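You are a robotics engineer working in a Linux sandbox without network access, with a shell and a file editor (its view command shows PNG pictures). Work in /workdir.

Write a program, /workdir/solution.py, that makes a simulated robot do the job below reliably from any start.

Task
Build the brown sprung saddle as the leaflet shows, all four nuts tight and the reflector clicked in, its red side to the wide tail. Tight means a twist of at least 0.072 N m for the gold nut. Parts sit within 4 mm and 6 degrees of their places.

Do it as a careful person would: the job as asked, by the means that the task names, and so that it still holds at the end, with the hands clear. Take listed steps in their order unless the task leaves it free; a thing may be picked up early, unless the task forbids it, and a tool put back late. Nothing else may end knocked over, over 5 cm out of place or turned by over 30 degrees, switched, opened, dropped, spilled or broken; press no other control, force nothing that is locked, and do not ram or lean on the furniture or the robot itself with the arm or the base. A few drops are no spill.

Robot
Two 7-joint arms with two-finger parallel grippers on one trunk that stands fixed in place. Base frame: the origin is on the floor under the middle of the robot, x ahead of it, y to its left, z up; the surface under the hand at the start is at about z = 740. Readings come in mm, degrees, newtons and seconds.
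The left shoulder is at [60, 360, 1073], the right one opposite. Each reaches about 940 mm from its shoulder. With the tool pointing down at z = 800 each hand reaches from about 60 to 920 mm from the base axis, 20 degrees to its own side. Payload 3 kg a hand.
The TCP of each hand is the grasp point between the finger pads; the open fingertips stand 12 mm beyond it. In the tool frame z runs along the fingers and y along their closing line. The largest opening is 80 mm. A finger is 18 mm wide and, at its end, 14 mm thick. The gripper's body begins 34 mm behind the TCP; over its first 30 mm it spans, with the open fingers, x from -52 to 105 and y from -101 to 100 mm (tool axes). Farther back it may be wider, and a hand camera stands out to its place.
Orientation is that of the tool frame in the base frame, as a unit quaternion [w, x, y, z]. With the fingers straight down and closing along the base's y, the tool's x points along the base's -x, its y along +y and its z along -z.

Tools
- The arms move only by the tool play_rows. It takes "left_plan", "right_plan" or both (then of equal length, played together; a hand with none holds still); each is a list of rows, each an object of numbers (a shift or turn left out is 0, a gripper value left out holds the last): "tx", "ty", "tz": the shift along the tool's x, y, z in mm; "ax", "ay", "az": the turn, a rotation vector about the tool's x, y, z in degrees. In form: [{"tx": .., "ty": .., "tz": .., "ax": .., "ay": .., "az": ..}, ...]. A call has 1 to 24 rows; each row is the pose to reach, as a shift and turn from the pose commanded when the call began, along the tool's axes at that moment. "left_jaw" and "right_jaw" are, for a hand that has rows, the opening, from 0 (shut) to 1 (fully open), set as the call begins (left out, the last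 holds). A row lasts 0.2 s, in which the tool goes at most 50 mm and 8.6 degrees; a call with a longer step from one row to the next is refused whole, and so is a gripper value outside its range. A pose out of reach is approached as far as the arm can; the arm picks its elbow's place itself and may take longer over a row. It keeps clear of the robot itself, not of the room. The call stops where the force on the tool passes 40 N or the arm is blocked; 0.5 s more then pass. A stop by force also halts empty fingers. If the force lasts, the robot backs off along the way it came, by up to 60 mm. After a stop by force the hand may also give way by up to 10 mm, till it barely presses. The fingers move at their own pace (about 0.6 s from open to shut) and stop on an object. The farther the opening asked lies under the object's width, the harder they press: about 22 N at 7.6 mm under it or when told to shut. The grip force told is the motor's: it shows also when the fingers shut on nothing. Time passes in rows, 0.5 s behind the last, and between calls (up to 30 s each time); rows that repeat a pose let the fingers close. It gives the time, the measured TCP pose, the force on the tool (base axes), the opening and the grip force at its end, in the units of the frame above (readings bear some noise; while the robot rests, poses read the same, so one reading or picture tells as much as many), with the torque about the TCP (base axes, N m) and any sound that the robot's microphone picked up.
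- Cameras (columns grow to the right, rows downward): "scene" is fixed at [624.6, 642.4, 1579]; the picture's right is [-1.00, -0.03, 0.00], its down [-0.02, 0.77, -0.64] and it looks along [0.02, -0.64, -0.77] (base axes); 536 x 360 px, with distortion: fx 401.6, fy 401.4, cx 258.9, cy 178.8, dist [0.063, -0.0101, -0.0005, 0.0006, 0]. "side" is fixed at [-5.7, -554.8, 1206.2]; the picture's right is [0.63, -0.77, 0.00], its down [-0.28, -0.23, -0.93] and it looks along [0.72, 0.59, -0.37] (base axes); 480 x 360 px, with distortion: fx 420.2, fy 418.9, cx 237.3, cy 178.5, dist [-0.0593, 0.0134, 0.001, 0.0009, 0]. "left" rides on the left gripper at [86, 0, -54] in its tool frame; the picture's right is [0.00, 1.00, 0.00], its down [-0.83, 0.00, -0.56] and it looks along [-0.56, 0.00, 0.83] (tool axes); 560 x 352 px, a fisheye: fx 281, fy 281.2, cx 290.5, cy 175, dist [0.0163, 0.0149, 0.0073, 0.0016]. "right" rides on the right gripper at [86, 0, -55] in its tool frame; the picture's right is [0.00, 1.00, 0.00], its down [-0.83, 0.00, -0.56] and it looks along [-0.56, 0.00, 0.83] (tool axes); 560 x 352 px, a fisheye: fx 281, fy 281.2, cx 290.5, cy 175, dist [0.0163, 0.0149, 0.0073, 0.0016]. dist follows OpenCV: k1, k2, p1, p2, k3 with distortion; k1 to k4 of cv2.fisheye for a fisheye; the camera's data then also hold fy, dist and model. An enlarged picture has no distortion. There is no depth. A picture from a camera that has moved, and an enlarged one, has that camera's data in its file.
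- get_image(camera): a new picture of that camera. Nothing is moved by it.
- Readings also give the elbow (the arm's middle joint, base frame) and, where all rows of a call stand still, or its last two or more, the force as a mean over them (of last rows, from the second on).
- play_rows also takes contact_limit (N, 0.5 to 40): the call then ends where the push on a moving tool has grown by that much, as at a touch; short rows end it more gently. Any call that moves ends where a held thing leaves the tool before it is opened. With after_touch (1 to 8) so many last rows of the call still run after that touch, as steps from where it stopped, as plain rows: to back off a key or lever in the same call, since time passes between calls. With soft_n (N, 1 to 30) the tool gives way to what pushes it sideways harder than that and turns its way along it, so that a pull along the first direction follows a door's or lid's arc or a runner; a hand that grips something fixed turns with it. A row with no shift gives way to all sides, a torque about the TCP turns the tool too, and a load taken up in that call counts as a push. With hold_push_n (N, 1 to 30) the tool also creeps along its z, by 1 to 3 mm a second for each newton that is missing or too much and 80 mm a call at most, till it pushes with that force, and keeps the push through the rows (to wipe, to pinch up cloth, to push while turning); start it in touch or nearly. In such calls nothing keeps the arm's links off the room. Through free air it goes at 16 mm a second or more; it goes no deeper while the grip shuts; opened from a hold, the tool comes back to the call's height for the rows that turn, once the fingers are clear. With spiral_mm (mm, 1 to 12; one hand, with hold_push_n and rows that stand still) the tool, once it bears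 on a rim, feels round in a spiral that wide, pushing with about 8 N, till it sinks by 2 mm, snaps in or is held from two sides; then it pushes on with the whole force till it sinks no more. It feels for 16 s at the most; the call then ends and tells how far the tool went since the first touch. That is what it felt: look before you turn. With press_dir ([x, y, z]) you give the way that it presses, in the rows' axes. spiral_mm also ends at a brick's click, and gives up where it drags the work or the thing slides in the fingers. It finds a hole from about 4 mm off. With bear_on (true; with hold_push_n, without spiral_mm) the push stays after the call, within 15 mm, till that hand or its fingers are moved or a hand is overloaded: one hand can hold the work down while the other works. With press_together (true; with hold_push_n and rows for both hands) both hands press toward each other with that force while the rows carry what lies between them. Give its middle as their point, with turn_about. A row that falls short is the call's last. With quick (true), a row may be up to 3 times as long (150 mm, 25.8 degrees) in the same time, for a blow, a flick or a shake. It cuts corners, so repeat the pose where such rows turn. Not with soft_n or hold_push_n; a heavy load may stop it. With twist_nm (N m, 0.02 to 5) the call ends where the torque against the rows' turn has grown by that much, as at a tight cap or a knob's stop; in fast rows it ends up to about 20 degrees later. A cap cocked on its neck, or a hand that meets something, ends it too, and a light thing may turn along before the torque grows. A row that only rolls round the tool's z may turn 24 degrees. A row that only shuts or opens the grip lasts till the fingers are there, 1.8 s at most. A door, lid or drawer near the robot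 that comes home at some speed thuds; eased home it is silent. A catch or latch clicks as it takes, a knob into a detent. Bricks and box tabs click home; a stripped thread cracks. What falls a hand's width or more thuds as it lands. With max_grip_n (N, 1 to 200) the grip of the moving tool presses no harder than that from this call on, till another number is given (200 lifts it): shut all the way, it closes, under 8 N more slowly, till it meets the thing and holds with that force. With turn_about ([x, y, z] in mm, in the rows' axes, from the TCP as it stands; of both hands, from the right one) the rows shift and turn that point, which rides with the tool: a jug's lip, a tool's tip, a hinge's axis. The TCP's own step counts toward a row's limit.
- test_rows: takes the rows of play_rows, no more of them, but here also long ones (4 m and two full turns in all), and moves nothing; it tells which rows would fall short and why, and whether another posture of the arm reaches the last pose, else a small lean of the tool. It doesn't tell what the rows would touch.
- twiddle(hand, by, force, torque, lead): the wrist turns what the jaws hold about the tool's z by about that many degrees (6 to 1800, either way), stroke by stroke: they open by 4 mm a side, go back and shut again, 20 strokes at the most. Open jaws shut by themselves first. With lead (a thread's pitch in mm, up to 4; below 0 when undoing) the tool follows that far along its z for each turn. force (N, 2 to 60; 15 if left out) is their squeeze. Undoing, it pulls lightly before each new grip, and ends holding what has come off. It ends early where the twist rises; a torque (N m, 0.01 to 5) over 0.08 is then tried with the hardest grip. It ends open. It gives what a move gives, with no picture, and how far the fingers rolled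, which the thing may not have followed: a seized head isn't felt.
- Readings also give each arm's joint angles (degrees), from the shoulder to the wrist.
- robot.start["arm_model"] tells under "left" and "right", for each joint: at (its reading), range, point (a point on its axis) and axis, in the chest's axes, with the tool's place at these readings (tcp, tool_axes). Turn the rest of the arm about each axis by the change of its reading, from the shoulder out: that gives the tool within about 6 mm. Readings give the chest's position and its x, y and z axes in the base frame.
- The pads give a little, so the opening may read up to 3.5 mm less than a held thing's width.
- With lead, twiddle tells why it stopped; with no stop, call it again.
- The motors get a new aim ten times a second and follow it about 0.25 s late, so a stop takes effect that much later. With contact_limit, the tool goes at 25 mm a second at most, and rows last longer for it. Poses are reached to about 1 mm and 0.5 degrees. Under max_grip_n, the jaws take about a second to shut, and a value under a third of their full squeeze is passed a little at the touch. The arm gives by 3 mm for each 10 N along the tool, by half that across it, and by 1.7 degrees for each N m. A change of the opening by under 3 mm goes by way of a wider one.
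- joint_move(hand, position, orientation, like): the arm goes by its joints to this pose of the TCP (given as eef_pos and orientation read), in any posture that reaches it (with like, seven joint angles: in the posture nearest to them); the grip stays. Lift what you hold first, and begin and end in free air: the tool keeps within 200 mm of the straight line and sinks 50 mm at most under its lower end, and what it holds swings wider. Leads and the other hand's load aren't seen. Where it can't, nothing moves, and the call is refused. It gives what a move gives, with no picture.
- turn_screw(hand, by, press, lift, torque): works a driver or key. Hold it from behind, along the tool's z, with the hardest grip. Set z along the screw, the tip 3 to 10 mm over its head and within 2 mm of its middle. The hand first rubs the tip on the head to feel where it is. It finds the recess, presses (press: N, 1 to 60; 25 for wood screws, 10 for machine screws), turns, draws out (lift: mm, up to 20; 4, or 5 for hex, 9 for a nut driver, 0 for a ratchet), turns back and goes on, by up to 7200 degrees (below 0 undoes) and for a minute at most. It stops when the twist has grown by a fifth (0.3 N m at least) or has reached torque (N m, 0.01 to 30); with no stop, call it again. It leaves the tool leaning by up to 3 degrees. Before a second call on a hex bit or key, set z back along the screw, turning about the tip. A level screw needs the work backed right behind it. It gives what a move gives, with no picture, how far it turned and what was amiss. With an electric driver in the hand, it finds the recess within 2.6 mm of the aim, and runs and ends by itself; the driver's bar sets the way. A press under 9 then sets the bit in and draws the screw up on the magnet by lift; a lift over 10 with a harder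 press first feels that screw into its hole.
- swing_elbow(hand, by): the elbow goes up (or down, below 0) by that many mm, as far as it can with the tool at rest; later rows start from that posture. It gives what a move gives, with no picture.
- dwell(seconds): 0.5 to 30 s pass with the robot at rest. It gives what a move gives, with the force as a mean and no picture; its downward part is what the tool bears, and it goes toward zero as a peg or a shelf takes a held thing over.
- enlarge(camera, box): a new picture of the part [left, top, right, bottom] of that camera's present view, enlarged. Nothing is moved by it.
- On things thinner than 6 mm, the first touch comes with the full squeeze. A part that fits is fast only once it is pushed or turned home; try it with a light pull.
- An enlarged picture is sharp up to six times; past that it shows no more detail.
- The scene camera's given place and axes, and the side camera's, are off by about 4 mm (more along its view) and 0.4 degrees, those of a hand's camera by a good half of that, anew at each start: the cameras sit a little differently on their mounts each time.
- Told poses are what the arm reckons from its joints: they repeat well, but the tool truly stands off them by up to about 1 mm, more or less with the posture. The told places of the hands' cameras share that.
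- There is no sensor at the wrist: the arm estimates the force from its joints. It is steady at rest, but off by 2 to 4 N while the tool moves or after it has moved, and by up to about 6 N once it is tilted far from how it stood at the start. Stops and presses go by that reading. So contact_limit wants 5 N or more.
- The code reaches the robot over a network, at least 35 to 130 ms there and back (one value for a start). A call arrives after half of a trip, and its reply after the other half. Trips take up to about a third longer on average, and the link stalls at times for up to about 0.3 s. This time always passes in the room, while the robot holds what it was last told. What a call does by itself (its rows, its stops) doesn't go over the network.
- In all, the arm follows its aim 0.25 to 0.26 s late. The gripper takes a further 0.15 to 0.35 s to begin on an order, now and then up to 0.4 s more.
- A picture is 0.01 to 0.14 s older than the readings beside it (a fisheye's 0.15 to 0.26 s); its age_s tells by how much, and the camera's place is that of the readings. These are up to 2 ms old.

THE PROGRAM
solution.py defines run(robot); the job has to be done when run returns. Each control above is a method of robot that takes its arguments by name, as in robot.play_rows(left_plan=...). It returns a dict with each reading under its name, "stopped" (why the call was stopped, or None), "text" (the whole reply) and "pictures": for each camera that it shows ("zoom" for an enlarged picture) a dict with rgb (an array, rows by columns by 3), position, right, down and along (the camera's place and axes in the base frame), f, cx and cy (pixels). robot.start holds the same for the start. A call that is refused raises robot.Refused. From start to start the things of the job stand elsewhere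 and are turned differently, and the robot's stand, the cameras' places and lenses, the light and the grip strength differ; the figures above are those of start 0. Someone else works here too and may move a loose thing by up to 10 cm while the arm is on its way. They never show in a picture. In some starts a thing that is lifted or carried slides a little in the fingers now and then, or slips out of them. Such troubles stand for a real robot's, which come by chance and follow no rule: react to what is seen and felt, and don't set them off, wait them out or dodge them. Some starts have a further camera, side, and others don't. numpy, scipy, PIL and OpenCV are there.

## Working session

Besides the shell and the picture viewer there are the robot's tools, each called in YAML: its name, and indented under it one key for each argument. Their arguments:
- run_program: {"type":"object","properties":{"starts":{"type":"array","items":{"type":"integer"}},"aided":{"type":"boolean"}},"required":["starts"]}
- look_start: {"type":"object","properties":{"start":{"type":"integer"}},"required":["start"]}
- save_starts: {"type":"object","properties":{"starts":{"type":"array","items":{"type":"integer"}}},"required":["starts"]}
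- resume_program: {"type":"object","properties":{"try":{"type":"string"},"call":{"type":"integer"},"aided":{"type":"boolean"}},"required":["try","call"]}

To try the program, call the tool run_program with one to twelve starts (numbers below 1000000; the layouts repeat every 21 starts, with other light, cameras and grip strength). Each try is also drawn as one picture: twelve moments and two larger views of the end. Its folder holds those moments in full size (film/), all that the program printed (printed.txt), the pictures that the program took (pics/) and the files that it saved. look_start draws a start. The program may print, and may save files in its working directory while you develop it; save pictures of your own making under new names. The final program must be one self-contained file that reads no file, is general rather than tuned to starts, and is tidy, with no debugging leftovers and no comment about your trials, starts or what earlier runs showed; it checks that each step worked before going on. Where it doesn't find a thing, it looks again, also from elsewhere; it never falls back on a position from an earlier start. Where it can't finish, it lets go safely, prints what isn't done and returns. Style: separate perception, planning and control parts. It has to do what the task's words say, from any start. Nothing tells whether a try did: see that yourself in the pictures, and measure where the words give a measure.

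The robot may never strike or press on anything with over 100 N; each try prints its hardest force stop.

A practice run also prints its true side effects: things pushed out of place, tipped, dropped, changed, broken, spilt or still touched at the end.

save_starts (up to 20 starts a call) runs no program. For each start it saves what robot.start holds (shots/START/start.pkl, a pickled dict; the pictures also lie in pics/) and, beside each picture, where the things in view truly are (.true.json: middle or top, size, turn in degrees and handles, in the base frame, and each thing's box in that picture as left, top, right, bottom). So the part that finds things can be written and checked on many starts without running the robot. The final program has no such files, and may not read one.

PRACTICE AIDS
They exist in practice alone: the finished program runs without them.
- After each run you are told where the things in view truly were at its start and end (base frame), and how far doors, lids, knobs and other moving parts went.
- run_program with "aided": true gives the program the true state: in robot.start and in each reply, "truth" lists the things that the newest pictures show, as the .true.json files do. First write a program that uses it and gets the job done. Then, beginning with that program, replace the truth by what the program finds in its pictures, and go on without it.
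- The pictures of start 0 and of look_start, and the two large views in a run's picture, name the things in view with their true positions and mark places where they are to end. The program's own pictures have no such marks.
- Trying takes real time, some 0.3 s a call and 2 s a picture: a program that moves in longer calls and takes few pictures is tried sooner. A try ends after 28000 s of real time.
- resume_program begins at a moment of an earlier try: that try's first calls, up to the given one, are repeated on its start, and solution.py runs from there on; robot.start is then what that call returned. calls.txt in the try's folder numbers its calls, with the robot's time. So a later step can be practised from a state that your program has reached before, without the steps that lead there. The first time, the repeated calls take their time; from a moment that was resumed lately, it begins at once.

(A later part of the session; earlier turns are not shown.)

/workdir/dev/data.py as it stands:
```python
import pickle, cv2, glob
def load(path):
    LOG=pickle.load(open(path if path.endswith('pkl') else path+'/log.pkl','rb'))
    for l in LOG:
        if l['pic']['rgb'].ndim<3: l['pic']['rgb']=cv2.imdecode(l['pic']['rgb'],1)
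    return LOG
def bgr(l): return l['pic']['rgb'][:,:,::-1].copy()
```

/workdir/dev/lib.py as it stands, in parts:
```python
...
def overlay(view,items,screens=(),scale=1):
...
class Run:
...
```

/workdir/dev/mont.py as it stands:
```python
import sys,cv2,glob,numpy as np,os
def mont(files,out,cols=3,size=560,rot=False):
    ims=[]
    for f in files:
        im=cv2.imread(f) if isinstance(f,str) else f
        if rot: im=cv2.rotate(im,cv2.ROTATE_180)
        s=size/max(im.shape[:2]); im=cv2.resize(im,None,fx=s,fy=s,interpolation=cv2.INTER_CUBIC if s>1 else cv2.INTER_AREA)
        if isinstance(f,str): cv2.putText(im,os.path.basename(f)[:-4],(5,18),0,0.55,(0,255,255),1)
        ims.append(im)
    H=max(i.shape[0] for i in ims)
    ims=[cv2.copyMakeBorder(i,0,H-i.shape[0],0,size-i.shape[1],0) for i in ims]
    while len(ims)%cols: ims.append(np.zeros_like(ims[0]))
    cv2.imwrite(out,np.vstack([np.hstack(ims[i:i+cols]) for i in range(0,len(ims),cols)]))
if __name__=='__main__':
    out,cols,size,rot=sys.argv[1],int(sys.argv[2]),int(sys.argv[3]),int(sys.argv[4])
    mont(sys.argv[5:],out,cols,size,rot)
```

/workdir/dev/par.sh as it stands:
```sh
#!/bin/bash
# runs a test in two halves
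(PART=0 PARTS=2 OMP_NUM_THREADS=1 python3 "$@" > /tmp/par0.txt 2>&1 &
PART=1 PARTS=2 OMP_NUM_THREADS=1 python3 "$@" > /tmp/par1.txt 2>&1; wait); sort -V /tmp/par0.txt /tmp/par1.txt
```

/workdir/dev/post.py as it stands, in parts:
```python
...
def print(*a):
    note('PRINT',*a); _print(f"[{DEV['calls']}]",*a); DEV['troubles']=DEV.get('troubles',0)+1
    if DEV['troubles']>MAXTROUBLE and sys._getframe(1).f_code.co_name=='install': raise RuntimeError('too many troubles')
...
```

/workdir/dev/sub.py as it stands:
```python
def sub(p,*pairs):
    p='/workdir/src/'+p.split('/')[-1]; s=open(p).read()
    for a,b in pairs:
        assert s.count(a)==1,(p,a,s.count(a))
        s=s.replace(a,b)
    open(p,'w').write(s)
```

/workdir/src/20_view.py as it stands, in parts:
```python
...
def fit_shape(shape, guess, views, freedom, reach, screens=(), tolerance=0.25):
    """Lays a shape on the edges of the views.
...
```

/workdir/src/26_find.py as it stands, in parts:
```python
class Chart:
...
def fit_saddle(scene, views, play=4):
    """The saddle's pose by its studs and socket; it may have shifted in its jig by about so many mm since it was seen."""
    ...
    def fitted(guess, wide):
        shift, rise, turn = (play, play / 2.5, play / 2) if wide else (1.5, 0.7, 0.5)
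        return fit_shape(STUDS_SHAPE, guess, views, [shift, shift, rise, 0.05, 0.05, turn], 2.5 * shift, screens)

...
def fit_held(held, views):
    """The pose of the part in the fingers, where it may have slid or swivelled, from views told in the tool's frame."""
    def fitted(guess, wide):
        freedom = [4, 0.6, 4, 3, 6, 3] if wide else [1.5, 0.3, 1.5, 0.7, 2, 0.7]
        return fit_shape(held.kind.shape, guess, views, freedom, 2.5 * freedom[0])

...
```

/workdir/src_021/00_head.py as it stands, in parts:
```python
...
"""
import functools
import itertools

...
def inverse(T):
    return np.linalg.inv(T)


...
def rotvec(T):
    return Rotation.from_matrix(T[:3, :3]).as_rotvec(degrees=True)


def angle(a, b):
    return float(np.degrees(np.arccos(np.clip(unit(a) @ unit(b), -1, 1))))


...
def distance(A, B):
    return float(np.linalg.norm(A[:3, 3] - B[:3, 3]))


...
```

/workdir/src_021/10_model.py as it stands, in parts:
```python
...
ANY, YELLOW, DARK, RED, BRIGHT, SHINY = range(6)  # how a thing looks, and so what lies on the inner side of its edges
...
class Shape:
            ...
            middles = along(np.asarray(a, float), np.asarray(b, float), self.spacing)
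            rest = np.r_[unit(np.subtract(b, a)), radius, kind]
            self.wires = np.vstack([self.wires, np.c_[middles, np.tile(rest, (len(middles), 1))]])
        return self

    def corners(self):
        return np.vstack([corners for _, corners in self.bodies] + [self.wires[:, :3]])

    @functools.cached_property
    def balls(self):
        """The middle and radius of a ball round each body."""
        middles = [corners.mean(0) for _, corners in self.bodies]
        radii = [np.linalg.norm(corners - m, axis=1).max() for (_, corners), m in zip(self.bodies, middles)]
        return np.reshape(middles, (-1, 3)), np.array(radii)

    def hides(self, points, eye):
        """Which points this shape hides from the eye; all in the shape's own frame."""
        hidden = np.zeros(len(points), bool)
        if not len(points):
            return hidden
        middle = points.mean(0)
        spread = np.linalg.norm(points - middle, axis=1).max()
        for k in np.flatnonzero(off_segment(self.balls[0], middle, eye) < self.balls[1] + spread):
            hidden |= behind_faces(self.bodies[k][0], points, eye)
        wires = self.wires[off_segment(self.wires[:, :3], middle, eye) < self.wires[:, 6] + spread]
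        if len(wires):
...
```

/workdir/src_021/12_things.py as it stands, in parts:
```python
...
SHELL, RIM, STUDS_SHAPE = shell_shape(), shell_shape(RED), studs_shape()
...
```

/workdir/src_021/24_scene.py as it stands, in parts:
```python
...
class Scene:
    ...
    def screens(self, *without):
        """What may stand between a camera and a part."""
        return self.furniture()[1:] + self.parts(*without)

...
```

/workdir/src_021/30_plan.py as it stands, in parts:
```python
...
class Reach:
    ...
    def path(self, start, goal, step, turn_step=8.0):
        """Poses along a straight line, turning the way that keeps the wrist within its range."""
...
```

View /tmp/a.png

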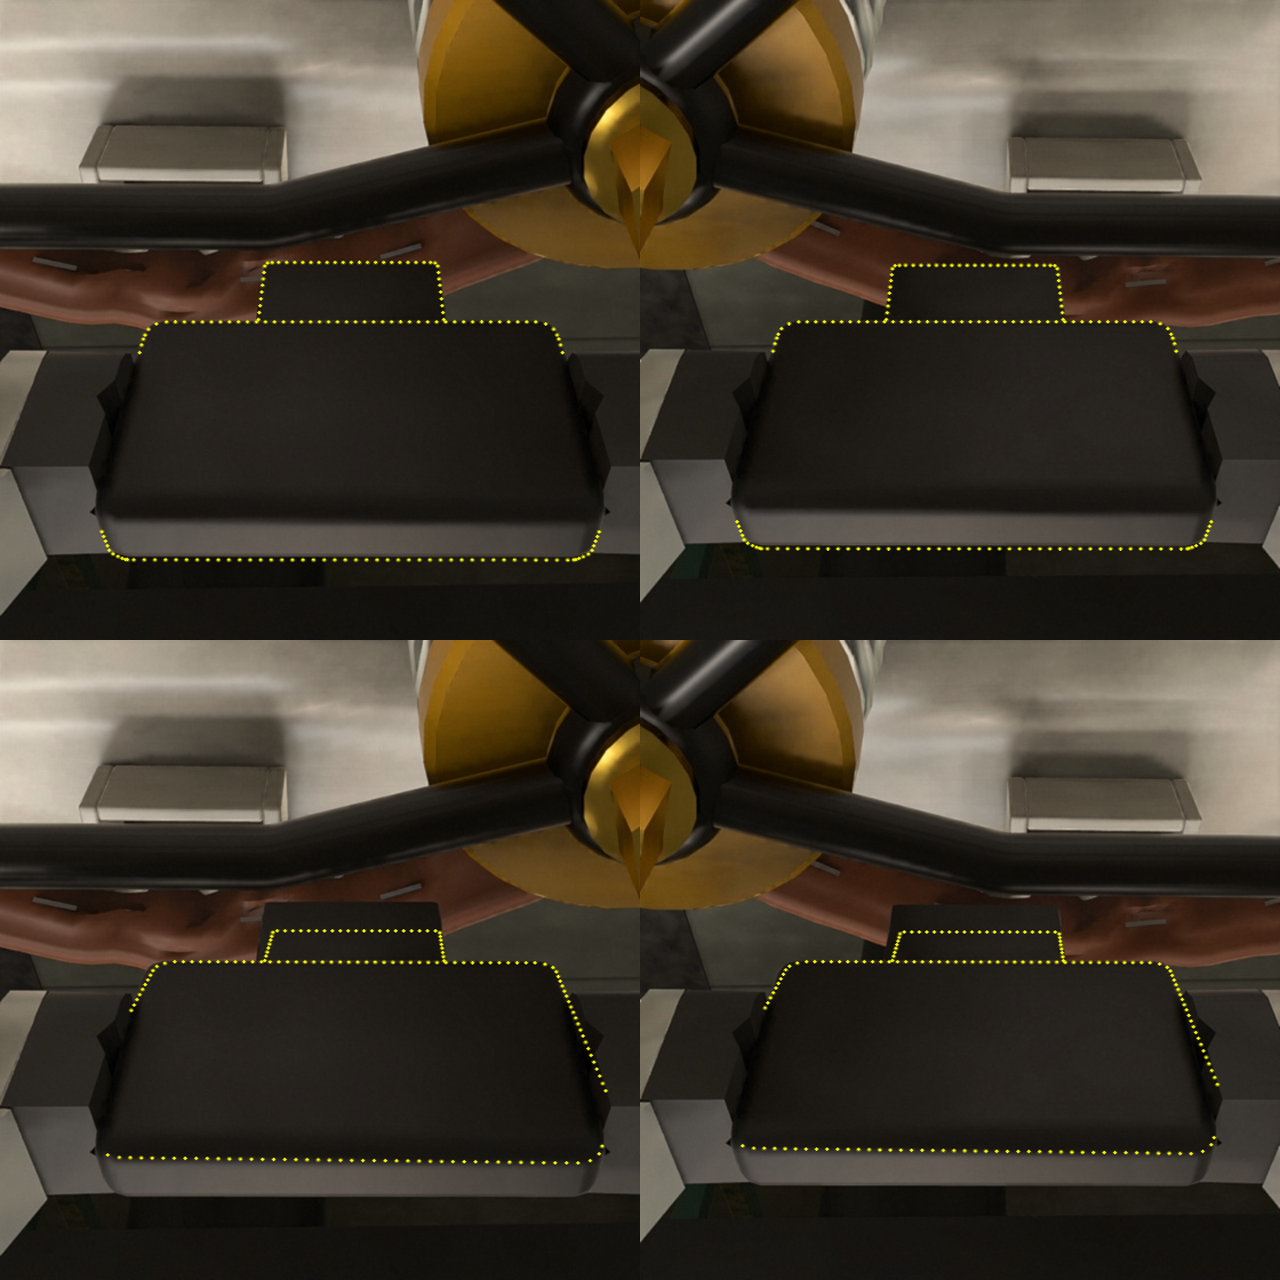

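```bash
cd /workdir && cat > /tmp/e.py <<'E'
import sys; sys.path.insert(0,'dev')
from sub import sub
sub('10_model.py',
('''    @functools.cached_property
    def balls(self):''','''    @functools.cached_property
    def before_dark(self):
        """The same shape for a background that may be darker than its dark edges."""
        shape = copy.deepcopy(self)
        for kinds in (shape.edges[:, 12:], shape.wires[:, 7:]):
            kinds[kinds == DARK] = ANY
        return shape

    @functools.cached_property
    def balls(self):'''))
sub('00_head.py',('import functools\n','import copy\nimport functools\n'))
sub('26_find.py',('fit_shape(held.kind.shape, guess, views, freedom','fit_shape(held.kind.shape.before_dark, guess, views, freedom'))
E
python3 /tmp/e.py; cat > dev/heldtest.py <<'E'
import sys,time; sys.path.insert(0,'dev')
import lib
from lib import *
part=int(os.environ.get('PART',0)); parts=int(os.environ.get('PARTS',1))
INFO={}
def near_or_far(fitted, guess, others):
    near = fitted(guess, False)
    wide = sorted((fitted(other, True) for other in others), key=lambda fit: -fit.support)
    far = max((fitted(fit.at, False) for fit in wide[:2]), key=lambda fit: fit.support)
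    INFO.update(near=near,far=far)
    return far if far.support > 1.15 * near.support else near
lib.near_or_far=near_or_far
only=os.environ.get('KINDS','').split(',')
for n,d in enumerate(sorted(glob.glob('runs/02[1-9]_*'))):
    if n%parts!=part or not os.path.exists(d+'/log.pkl'): continue
    R=Run(d[5:])
    for k,l in enumerate(R.log):
        if l['f'] not in sys.argv[1:] or l['by']=='<genexpr>': continue
        e=R[k]; t0=time.time()
        if l['f']=='fit_held':
            if only[0] and e['out'].kind.name not in only: continue
            old=e['out']; new=fit_held(*e['args']); dt=time.time()-t0
            dd=(new.at-old.at)[:3,3]; ang=angle(new.at[:3,2],old.at[:3,2]); a,b=INFO['near'],INFO['far']
            print(d[5:],k,'held',old.kind.name,f'{old.support:.2f}->{new.support:.2f}',dd,f'{ang:.1f} t{dt:.1f} | near {a.support:.2f} far {b.support:.2f} apart {distance(a.at,b.at):.1f} {angle(a.at[:3,2],b.at[:3,2]):.0f}',flush=True)
        else:
            old=e['out']; sc,V=e['args'][:2]; new=fit_saddle(sc,V); dt=time.time()-t0
            t=[t for t in e['truth'] if t['name']=='brown saddle']
            dd=(new.at-old.at)[:3,3]; ang=rotvec(new.at@inverse(old.at))[2]; a,b=INFO['near'],INFO['far']
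            def er(f): return f"{(f.at[:3,3]-t[0]['centre']-[0,0,5]).round(1)} yaw {rotvec(f.at)[2]-t[0]['yaw']-90:.1f}" if t else ''
            if np.linalg.norm(dd)>1.2 or abs(ang)>0.7 or (distance(a.at,b.at)>2.5 and b.support>a.support): print(d[5:],k,l['by'],f'n {len(new.weights)} {old.support:.2f}->{new.support:.2f}',er(old),'->',er(new),f't{dt:.1f} | near {a.support:.2f} far {b.support:.2f} apart {distance(a.at,b.at):.1f}',flush=True)
E
KINDS="reflector,rail frame" dev/par.sh dev/heldtest.py fit_held
```

```text
021_start1 106 held rail frame 0.51->0.55 [ 0.07 -0.38 -0.82] 0.5 t2.9 | near 0.55 far 0.55 apart 0.5 1
021_start1 213 held reflector 0.68->0.74 [-0.03  0.02  0.07] 0.4 t2.3 | near 0.74 far 0.77 apart 0.2 1
021_start1 215 held reflector 0.68->0.76 [-0.03  0.    0.04] 0.2 t2.3 | near 0.76 far 0.76 apart 0.1 0
021_start1 217 held reflector 0.69->0.77 [-0.01  0.01  0.  ] 0.2 t2.3 | near 0.77 far 0.76 apart 0.0 0
021_start1 219 held reflector 0.71->0.77 [-0.03 -0.    0.02] 0.1 t2.4 | near 0.77 far 0.77 apart 0.0 0
021_start1 231 held reflector 0.68->0.74 [-0.02 -0.    0.  ] 0.2 t2.2 | near 0.74 far 0.74 apart 0.0 0
021_start1 233 held reflector 0.68->0.75 [ 0.01 -0.01 -0.01] 0.2 t2.5 | near 0.75 far 0.75 apart 0.0 0
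021_start1 235 held reflector 0.68->0.75 [-0.01 -0.01  0.  ] 0.1 t2.5 | near 0.75 far 0.75 apart 0.0 0
021_start1 237 held reflector 0.68->0.74 [-0.03 -0.01  0.02] 0.1 t2.5 | near 0.74 far 0.74 apart 0.0 0
021_start1 282 held reflector 0.59->0.64 [ 0.19 -0.03 -0.09] 0.1 t2.4 | near 0.64 far 0.65 apart 0.1 0
021_start1 284 held reflector 0.59->0.64 [ 0.25 -0.01 -0.15] 0.1 t2.4 | near 0.64 far 0.64 apart 0.1 0
021_start1 303 held reflector 0.63->0.67 [ 0.13  0.02 -0.07] 0.1 t2.5 | near 0.67 far 0.72 apart 0.5 4
021_start1 305 held reflector 0.62->0.65 [ 0.03 -0.01 -0.06] 0.1 t2.3 | near 0.65 far 0.72 apart 0.4 5
021_start1 307 held reflector 0.62->0.72 [ 0.09 -0.07  0.18] 4.3 t2.0 | near 0.72 far 0.72 apart 0.1 0
021_start1 309 held reflector 0.61->0.73 [ 0.18 -0.06  0.07] 4.2 t2.0 | near 0.73 far 0.73 apart 0.0 0
021_start2 98 held rail frame 0.64->0.69 [-0.01  0.06 -0.25] 0.3 t2.6 | near 0.69 far 0.70 apart 0.1 0
021_start2 220 held reflector 0.55->0.85 [ 0.13 -0.01 -0.2 ] 1.1 t1.5 | near 0.85 far 0.86 apart 0.2 0
021_start2 222 held reflector 0.56->0.86 [ 0.21 -0.   -0.23] 1.1 t1.5 | near 0.86 far 0.87 apart 0.1 0
021_start2 224 held reflector 0.55->0.85 [ 0.23  0.   -0.2 ] 1.6 t1.4 | near 0.85 far 0.86 apart 0.1 0
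021_start2 226 held reflector 0.55->0.86 [ 0.2  -0.   -0.17] 1.8 t1.6 | near 0.86 far 0.86 apart 0.1 0
021_start2 237 held reflector 0.55->0.87 [ 0.33 -0.01 -0.3 ] 0.5 t1.4 | near 0.87 far 0.88 apart 0.2 0
021_start2 239 held reflector 0.57->0.83 [ 0.2   0.02 -0.15] 2.2 t1.4 | near 0.83 far 0.83 apart 0.0 0
021_start2 241 held reflector 0.54->0.83 [ 0.25  0.01 -0.21] 1.4 t1.4 | near 0.83 far 0.84 apart 0.1 1
021_start4 99 held rail frame 0.72->0.78 [ 0.    0.06 -0.02] 0.0 t3.0 | near 0.78 far 0.78 apart 0.0 0
021_start6 91 held rail frame 0.64->0.70 [-0.   -0.12 -0.15] 0.3 t2.7 | near 0.70 far 0.70 apart 0.1 0
021_start6 198 held reflector 0.53->0.68 [ 0.74  0.06 -0.63] 0.8 t2.1 | near 0.68 far 0.68 apart 0.1 0
021_start6 200 held reflector 0.54->0.68 [ 0.82  0.02 -0.72] 0.9 t1.9 | near 0.68 far 0.69 apart 0.3 0
021_start7 97 held rail frame 0.60->0.65 [ 0.02  0.04 -0.08] 0.1 t2.9 | near 0.65 far 0.66 apart 0.1 0
021_start7 198 held reflector 0.49->0.88 [ 0.12 -0.01  0.19] 0.8 t1.8 | near 0.88 far 0.88 apart 0.1 0
021_start8 138 held rail frame 0.71->0.77 [ 0.   -0.03 -0.04] 0.1 t3.0 | near 0.77 far 0.77 apart 0.1 0
021_start8 244 held reflector 0.57->0.63 [ 0.64  0.1  -0.44] 0.4 t2.4 | near 0.63 far 0.64 apart 1.2 1
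021_start8 246 held reflector 0.54->0.61 [ 0.37 -0.   -0.34] 0.3 t2.4 | near 0.61 far 0.64 apart 0.6 1
021_start8 248 held reflector 0.53->0.59 [-0.51 -0.12  0.02] 0.3 t2.4 | near 0.59 far 0.60 apart 0.6 6
021_start9 128 held rail frame 0.54->0.57 [ 0.01 -0.44 -0.62] 0.8 t3.0 | near 0.57 far 0.59 apart 0.9 1
021_start9 226 held reflector 0.55->0.85 [-0.12 -0.02  0.51] 1.3 t1.7 | near 0.85 far 0.86 apart 0.1 0
021_start10 96 held rail frame 0.70->0.76 [-0.   -0.01 -0.05] 0.1 t2.2 | near 0.76 far 0.76 apart 0.0 0
021_start10 199 held reflector 0.60->0.68 [ 0.27 -0.01 -0.21] 0.1 t1.8 | near 0.68 far 0.69 apart 0.1 0
021_start11 91 held rail frame 0.53->0.62 [-0.02 -0.12 -1.3 ] 1.4 t2.5 | near 0.62 far 0.62 apart 0.0 0
021_start15 109 held rail frame 0.71->0.77 [-0.   -0.03 -0.05] 0.1 t2.2 | near 0.77 far 0.77 apart 0.0 0
021_start15 210 held reflector 0.59->0.68 [ 0.18 -0.02 -0.15] 0.1 t2.3 | near 0.68 far 0.68 apart 0.0 0
021_start19 92 held rail frame 0.62->0.67 [-0.02  0.01 -0.37] 0.5 t2.9 | near 0.67 far 0.67 apart 0.1 0
021_start19 195 held reflector 0.66->0.86 [ 0.21 -0.   -0.01] 1.0 t1.5 | near 0.86 far 0.86 apart 0.2 0
021_start19 197 held reflector 0.67->0.84 [ 0.41 -0.   -0.17] 0.1 t1.5 | near 0.84 far 0.85 apart 0.0 0
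```

```bash
cd /workdir && dev/par.sh dev/heldtest.py fit_saddle | cut -c1-200
```

```text
021_start1 92 line_up n 57 0.56->0.65 [1.1 1.8 0.1] yaw 0.3 -> [1.5 5.3 0.1] yaw -2.6 t0.9 | near 0.44 far 0.65 apart 4.7
021_start1 119 line_up n 56 0.87->0.89 [ 0.1  0.6 -0.3] yaw -0.1 -> [ 0.1  0.4 -0. ] yaw -0.1 t1.2 | near 0.89 far 0.90 apart 3.8
021_start1 178 line_up n 64 0.71->0.86 [-0.7 -0.  -0.5] yaw 0.4 -> [ 0.   1.5 -0.7] yaw -1.1 t1.3 | near 0.74 far 0.86 apart 1.7
021_start1 214 line_up n 266 0.54->0.63 [0.4 0.9 2.3] yaw 2.1 -> [1.3 2.4 2.4] yaw -4.0 t2.1 | near 0.54 far 0.63 apart 1.8
021_start1 216 line_up n 226 0.53->0.71 [0.4 1.2 2.4] yaw 2.0 -> [-0.1  4.3  2.4] yaw 0.0 t1.9 | near 0.52 far 0.71 apart 3.7
021_start1 218 line_up n 224 0.54->0.69 [-0.   2.4  2.3] yaw 1.8 -> [1.7 4.7 2.1] yaw 0.4 t1.8 | near 0.53 far 0.69 apart 2.8
021_start1 220 line_up n 226 0.62->0.76 [0.5 3.8 2.3] yaw 0.4 -> [-1.3  4.7  2.6] yaw -0.8 t1.8 | near 0.63 far 0.76 apart 3.0
021_start1 236 line_up n 224 0.64->0.66 [1.4 3.8 2.4] yaw 0.4 -> [2.  3.7 2.1] yaw 0.5 t1.9 | near 0.66 far 0.74 apart 3.5
021_start1 238 line_up n 232 0.64->0.73 [1.5 4.  2.4] yaw 0.4 -> [-1.6  3.9  2.7] yaw -1.4 t1.9 | near 0.64 far 0.73 apart 3.8
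021_start1 283 line_up n 226 0.53->0.63 [-2.2  2.4  1.4] yaw 0.4 -> [-0.6  2.2 -0.9] yaw 0.5 t1.2 | near 0.63 far 0.66 apart 1.4
021_start1 285 line_up n 224 0.60->0.65 [-1.8  1.9  0.8] yaw 0.2 -> [-1.   1.8 -0.2] yaw 0.2 t1.4 | near 0.65 far 0.67 apart 1.0
021_start1 287 confirm n 224 0.32->0.32 [8.  0.9 1. ] yaw 1.2 -> [8.3 0.8 0.1] yaw 1.2 t1.7 | near 0.32 far 0.33 apart 5.5
021_start1 304 line_up n 237 0.31->0.79 [10.7  1.1  1.4] yaw 1.1 -> [ 0.5  0.9 -0.4] yaw 0.7 t1.7 | near 0.32 far 0.79 apart 11.1
021_start1 306 line_up n 249 0.32->0.81 [10.8  1.1  1.4] yaw 1.0 -> [ 0.3  1.2 -0.1] yaw 0.8 t1.7 | near 0.33 far 0.81 apart 11.6
021_start1 308 line_up n 255 0.35->0.84 [10.7  1.   1.3] yaw 0.9 -> [ 0.2  0.9 -0.1] yaw 0.7 t1.8 | near 0.36 far 0.84 apart 11.6
021_start1 310 line_up n 269 0.28->0.70 [11.   1.2  1.3] yaw 0.9 -> [ 0.5  1.2 -0.2] yaw 0.8 t1.9 | near 0.28 far 0.70 apart 11.4
021_start2 80 line_up n 72 0.75->0.69 [ 0.2  0.5 -0.3] yaw -0.0 -> [-0.1  0.5  0.1] yaw 0.0 t0.9 | near 0.69 far 0.77 apart 3.6
021_start2 133 line_up n 65 0.61->0.74 [-1.   1.4  1. ] yaw 1.8 -> [ 0.5 -0.4  1.1] yaw 0.2 t1.0 | near 0.61 far 0.74 apart 2.2
021_start2 155 line_up n 50 0.87->0.87 [ 0.1 -1.   1. ] yaw 0.5 -> [ 0.  -1.1  1.1] yaw 0.5 t0.8 | near 0.87 far 0.90 apart 3.8
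021_start2 178 line_up n 50 0.88->0.88 [-1.5 -2.7  0.9] yaw 2.4 -> [-1.5 -2.7  1. ] yaw 2.4 t0.8 | near 0.88 far 0.89 apart 3.4
021_start2 221 line_up n 109 0.31->0.36 [-0.9 -5.5  0.5] yaw 2.4 -> [ 0.3 -3.7  1.1] yaw 0.4 t1.0 | near 0.30 far 0.36 apart 2.1
021_start2 223 line_up n 114 0.42->0.74 [ 0.  -5.1  0.4] yaw 2.1 -> [-0.3 -0.9 -0.2] yaw -0.1 t1.0 | near 0.42 far 0.74 apart 4.3
021_start2 225 line_up n 113 0.43->0.81 [ 0.1 -5.1  0.3] yaw 1.9 -> [-0.5 -0.6 -0.6] yaw 0.0 t0.9 | near 0.43 far 0.81 apart 4.7
021_start2 227 line_up n 105 0.52->0.80 [ 0.  -4.9  0.3] yaw 1.7 -> [-0.5 -0.7 -0.5] yaw 0.1 t0.9 | near 0.50 far 0.80 apart 4.8
021_start2 238 line_up n 101 0.63->0.73 [ 0.2 -2.8  0.3] yaw 1.1 -> [-0.1 -0.5 -0. ] yaw 0.1 t0.9 | near 0.52 far 0.73 apart 4.6
021_start2 240 line_up n 116 0.61->0.81 [ 0.  -2.3  0.1] yaw 0.8 -> [-0.4 -0.4 -0.4] yaw 0.2 t1.0 | near 0.57 far 0.81 apart 2.5
021_start4 91 line_up n 73 0.79->0.79 [ 0.3 -0.5 -0.1] yaw -0.1 -> [ 0.3 -0.5 -0.2] yaw -0.1 t1.3 | near 0.79 far 0.80 apart 3.4
021_start4 113 line_up n 56 0.84->0.84 [ 0.3  0.3 -0.3] yaw 0.1 -> [ 0.2  0.3 -0.1] yaw 0.1 t1.3 | near 0.84 far 0.85 apart 3.9
021_start4 150 line_up n 51 0.89->0.87 [ 1.1 -0.  -0.7] yaw 0.4 -> [ 1.1 -0.1 -0.7] yaw 0.4 t1.2 | near 0.87 far 0.91 apart 3.7
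021_start4 173 line_up n 52 0.92->0.92 [ 0.1 -0.4 -0.1] yaw 0.4 -> [ 0.2 -0.4 -0.2] yaw 0.4 t1.3 | near 0.92 far 0.93 apart 3.4
021_start6 35 line_up n 253 0.43->0.43 [-0.6  1.4  0.8] yaw 0.0 -> [-0.6  1.5  0.7] yaw 0.0 t1.0 | near 0.43 far 0.44 apart 3.5
021_start6 64 line_up n 73 0.69->0.69 [-0.4  0.9  0.4] yaw 0.1 -> [-0.4  0.9  0.4] yaw 0.1 t0.9 | near 0.69 far 0.70 apart 3.7
021_start6 199 line_up n 233 0.49->0.66 [-1.5  0.7  0.9] yaw 2.1 -> [-1.3 -0.5  0.6] yaw -0.3 t1.2 | near 0.48 far 0.66 apart 1.7
021_start7 80 line_up n 73 0.77->0.77 [0.4 1.2 0.3] yaw -0.0 -> [0.4 1.2 0.2] yaw -0.0 t1.2 | near 0.77 far 0.77 apart 3.5
021_start7 112 line_up n 57 0.81->0.84 [0.4 1.4 0.2] yaw -0.1 -> [0.4 1.3 0.4] yaw -0.0 t1.3 | near 0.84 far 0.89 apart 3.6
021_start7 151 line_up n 51 0.84->0.85 [0.9 0.8 0.3] yaw 0.9 -> [0.9 0.9 0. ] yaw 0.9 t1.3 | near 0.85 far 0.86 apart 3.5
021_start8 63 line_up n 119 0.58->0.58 [-0.7 -0.2  0.1] yaw -0.1 -> [-0.7 -0.2  0.2] yaw -0.1 t0.9 | near 0.58 far 0.62 apart 5.2
021_start8 72 line_up n 73 0.76->0.76 [ 0.5  0.6 -0.2] yaw -0.1 -> [ 0.5  0.6 -0.1] yaw -0.1 t0.9 | near 0.76 far 0.77 apart 3.9
021_start8 82 line_up n 72 0.65->0.67 [-0.5  0.2  0.2] yaw -0.1 -> [-0.7  0.2  0.4] yaw -0.1 t0.8 | near 0.67 far 0.68 apart 3.5
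021_start8 154 line_up n 52 0.81->0.86 [-0.3  0.6  0. ] yaw 0.3 -> [-0.4  0.4  0.4] yaw 0.3 t0.8 | near 0.86 far 0.87 apart 3.7
021_start8 175 line_up n 128 0.46->0.67 [-0.6  1.7  0.2] yaw 2.1 -> [-0.5 -0.8  0.2] yaw -0.0 t1.0 | near 0.47 far 0.67 apart 2.5
021_start8 195 line_up n 50 0.79->0.81 [-0.2 -2.   0.4] yaw 1.6 -> [-0.2 -2.1  0.5] yaw 1.6 t0.9 | near 0.81 far 0.88 apart 3.8
021_start8 245 line_up n 228 0.30->0.64 [-1.4 -2.1  0.6] yaw 2.9 -> [-1.3 -0.9  0.4] yaw -0.0 t1.2 | near 0.30 far 0.64 apart 1.2
021_start8 247 line_up n 231 0.43->0.64 [-1.4  0.1  0.6] yaw 2.1 -> [-1.3 -0.7  0.5] yaw -0.0 t1.2 | near 0.43 far 0.64 apart 0.8
021_start8 249 line_up n 225 0.57->0.57 [-1.   2.   0.3] yaw 1.3 -> [-0.8  2.   0.1] yaw 1.3 t1.2 | near 0.57 far 0.62 apart 2.6
021_start9 34 line_up n 342 0.40->0.39 [ 1.2  0.1 -0.7] yaw -0.0 -> [ 1.1  0.1 -0.4] yaw -0.1 t1.8 | near 0.39 far 0.40 apart 3.6
021_start9 36 line_up n 337 0.40->0.40 [ 0.9  0.2 -0.5] yaw -0.1 -> [ 0.8  0.3 -0.2] yaw -0.1 t1.8 | near 0.40 far 0.41 apart 4.0
021_start9 38 line_up n 334 0.42->0.41 [ 0.9  0.3 -0.6] yaw -0.2 -> [ 0.8  0.4 -0.3] yaw -0.1 t1.6 | near 0.41 far 0.42 apart 4.0
021_start9 97 line_up n 72 0.70->0.70 [ 1.   0.8 -0.3] yaw -0.1 -> [0.8 0.8 0. ] yaw -0.1 t1.2 | near 0.70 far 0.71 apart 3.4
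021_start9 143 line_up n 53 0.85->0.85 [-0.2  1.4  0.5] yaw 0.2 -> [-0.2  1.4  0.5] yaw 0.2 t1.2 | near 0.85 far 0.87 apart 3.9
021_start9 163 line_up n 87 0.53->0.79 [1.1 3.1 0.4] yaw 1.7 -> [1.3 0.8 0.5] yaw -0.1 t1.3 | near 0.53 far 0.79 apart 2.4
021_start9 202 line_up n 53 0.85->0.84 [-0.1  0.8  0.6] yaw 0.3 -> [-0.1  0.8  0.5] yaw 0.3 t1.1 | near 0.84 far 0.87 apart 3.6
021_start9 227 line_up n 97 0.53->0.75 [-0.2  0.6  0.5] yaw -0.5 -> [-4.6  3.5 -1.5] yaw -0.0 t1.4 | near 0.54 far 0.75 apart 5.5
021_start10 79 line_up n 72 0.74->0.74 [ 0.3 -0.4  0.3] yaw -0.1 -> [ 0.3 -0.4  0.3] yaw -0.1 t0.8 | near 0.74 far 0.76 apart 3.4
021_start10 88 line_up n 73 0.69->0.68 [ 0.2 -0.3  0.4] yaw -0.1 -> [ 0.2 -0.3  0.4] yaw -0.1 t0.8 | near 0.68 far 0.70 apart 3.5
021_start10 176 line_up n 52 0.90->0.89 [ 0.6 -0.6  0.1] yaw 0.0 -> [ 0.5 -0.7  0.2] yaw 0.0 t1.3 | near 0.89 far 0.92 apart 3.5
021_start11 83 line_up n 72 0.79->0.79 [1.  0.3 0.3] yaw 0.0 -> [1.  0.3 0.3] yaw 0.0 t1.2 | near 0.79 far 0.82 apart 3.4
021_start11 149 line_up n 51 0.84->0.83 [1.3 0.2 0.4] yaw 0.4 -> [1.3 0.2 0.3] yaw 0.4 t1.1 | near 0.83 far 0.87 apart 3.4
021_start11 180 line_up n 51 0.90->0.91 [-0.  -1.5  0.1] yaw 1.5 -> [ 0.1 -1.4 -0.1] yaw 1.5 t1.2 | near 0.91 far 0.92 apart 3.6
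021_start15 82 line_up n 73 0.71->0.71 [0.2 0.2 0.4] yaw 0.2 -> [0.2 0.2 0.4] yaw 0.2 t1.1 | near 0.71 far 0.74 apart 3.8
021_start15 92 line_up n 73 0.72->0.72 [0.5 0.  0.1] yaw 0.1 -> [0.5 0.1 0.2] yaw 0.1 t1.2 | near 0.72 far 0.73 apart 3.5
021_start15 123 line_up n 56 0.86->0.87 [0.9 0.9 0.5] yaw -0.0 -> [1.  0.7 0.7] yaw 0.0 t1.3 | near 0.87 far 0.88 apart 3.7
021_start15 162 line_up n 53 0.87->0.87 [1.6 0.6 0.4] yaw 0.7 -> [1.6 0.6 0.4] yaw 0.7 t1.1 | near 0.87 far 0.89 apart 3.5
021_start17 37 line_up n 254 0.37->0.37 [-1.6  2.6  0.1] yaw -3.8 -> [-1.6  2.7 -0. ] yaw -3.8 t1.4 | near 0.37 far 0.38 apart 3.9
021_start17 39 line_up n 269 0.48->0.48 [-0.9  3.1 -0.2] yaw -3.8 -> [-0.9  3.2 -0.4] yaw -3.8 t1.5 | near 0.48 far 0.54 apart 5.0
021_start17 41 line_up n 268 0.51->0.50 [-1.2  2.7  0.1] yaw -3.8 -> [-1.1  2.8  0. ] yaw -3.8 t1.5 | near 0.50 far 0.55 apart 4.6
021_start17 43 line_up n 266 0.51->0.51 [-1.1  2.5  0.2] yaw -3.8 -> [-1.   2.6  0.1] yaw -3.8 t1.5 | near 0.51 far 0.55 apart 4.7
021_start17 52 line_up n 266 0.43->0.44 [-1.2  3.  -0.2] yaw -3.8 -> [-1.1  3.1 -0.5] yaw -3.8 t1.5 | near 0.44 far 0.45 apart 3.4
021_start17 61 line_up n 386 0.25->0.56 [-1.6  4.5  0.5] yaw -3.9 -> [ 1.2 -0.8  0.8] yaw 0.2 t1.9 | near 0.27 far 0.56 apart 6.6
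021_start17 63 line_up n 379 0.27->0.56 [-1.6  4.  -1.4] yaw -4.3 -> [ 1.2 -0.8  0.5] yaw 0.2 t1.9 | near 0.27 far 0.56 apart 5.9
021_start17 65 line_up n 410 0.25->0.56 [-1.6  3.1 -2.7] yaw -4.4 -> [ 1.2 -1.   0.6] yaw 0.3 t1.9 | near 0.28 far 0.56 apart 6.5
021_start17 67 line_up n 409 0.28->0.56 [-2.   4.3 -2.2] yaw -5.1 -> [ 1.2 -1.1  0.6] yaw 0.2 t1.9 | near 0.27 far 0.56 apart 6.5
021_start17 69 line_up n 429 0.27->0.56 [-2.1  4.1 -3.5] yaw -4.9 -> [ 1.1 -1.1  0.5] yaw 0.4 t1.9 | near 0.27 far 0.56 apart 6.5
021_start17 71 line_up n 439 0.27->0.53 [-2.   3.1 -4.5] yaw -4.5 -> [ 0.9 -1.2  0.5] yaw 0.5 t1.9 | near 0.28 far 0.53 apart 6.5
021_start17 85 line_up n 324 0.22->0.54 [-4.9  3.9 -4.4] yaw -4.6 -> [ 0.1 -1.4 -0.2] yaw 0.6 t1.8 | near 0.19 far 0.54 apart 6.2
021_start17 87 line_up n 330 0.23->0.50 [-4.6  3.4 -4.4] yaw -4.6 -> [ 0.5 -1.7 -0.2] yaw 0.5 t1.7 | near 0.32 far 0.50 apart 7.8
021_start17 89 line_up n 326 0.23->0.53 [-4.7  3.6 -4.4] yaw -4.6 -> [ 0.3 -1.5 -0.2] yaw 0.6 t1.6 | near 0.32 far 0.53 apart 7.8
021_start19 75 line_up n 73 0.63->0.61 [ 0.5  0.3 -0.3] yaw 0.0 -> [ 0.5  0.4 -0.1] yaw 0.0 t1.3 | near 0.61 far 0.65 apart 3.4
021_start19 107 line_up n 55 0.86->0.87 [-0.6  0.5  0.1] yaw 0.1 -> [-0.5  0.4  0.4] yaw 0.1 t1.2 | near 0.87 far 0.89 apart 3.6
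```

```bash
cd /workdir && cat > /tmp/t.py <<'E'
import sys; sys.path.insert(0,'dev')
from lib import *
ims=[]
for r,k in (('021_start9',227),('021_start2',221)):
    R=Run(r); e=R[k]; sc,V=e['args'][:2]; new=fit_saddle(sc,V)
    ims+=[overlay(v,[(STUDS_SHAPE,p.at)],sc.screens()) for p in (e['out'],new) for v in V]
mont(ims,'/tmp/a.png',4,480)
E
python3 /tmp/t.py
```

```text
(no output)
```

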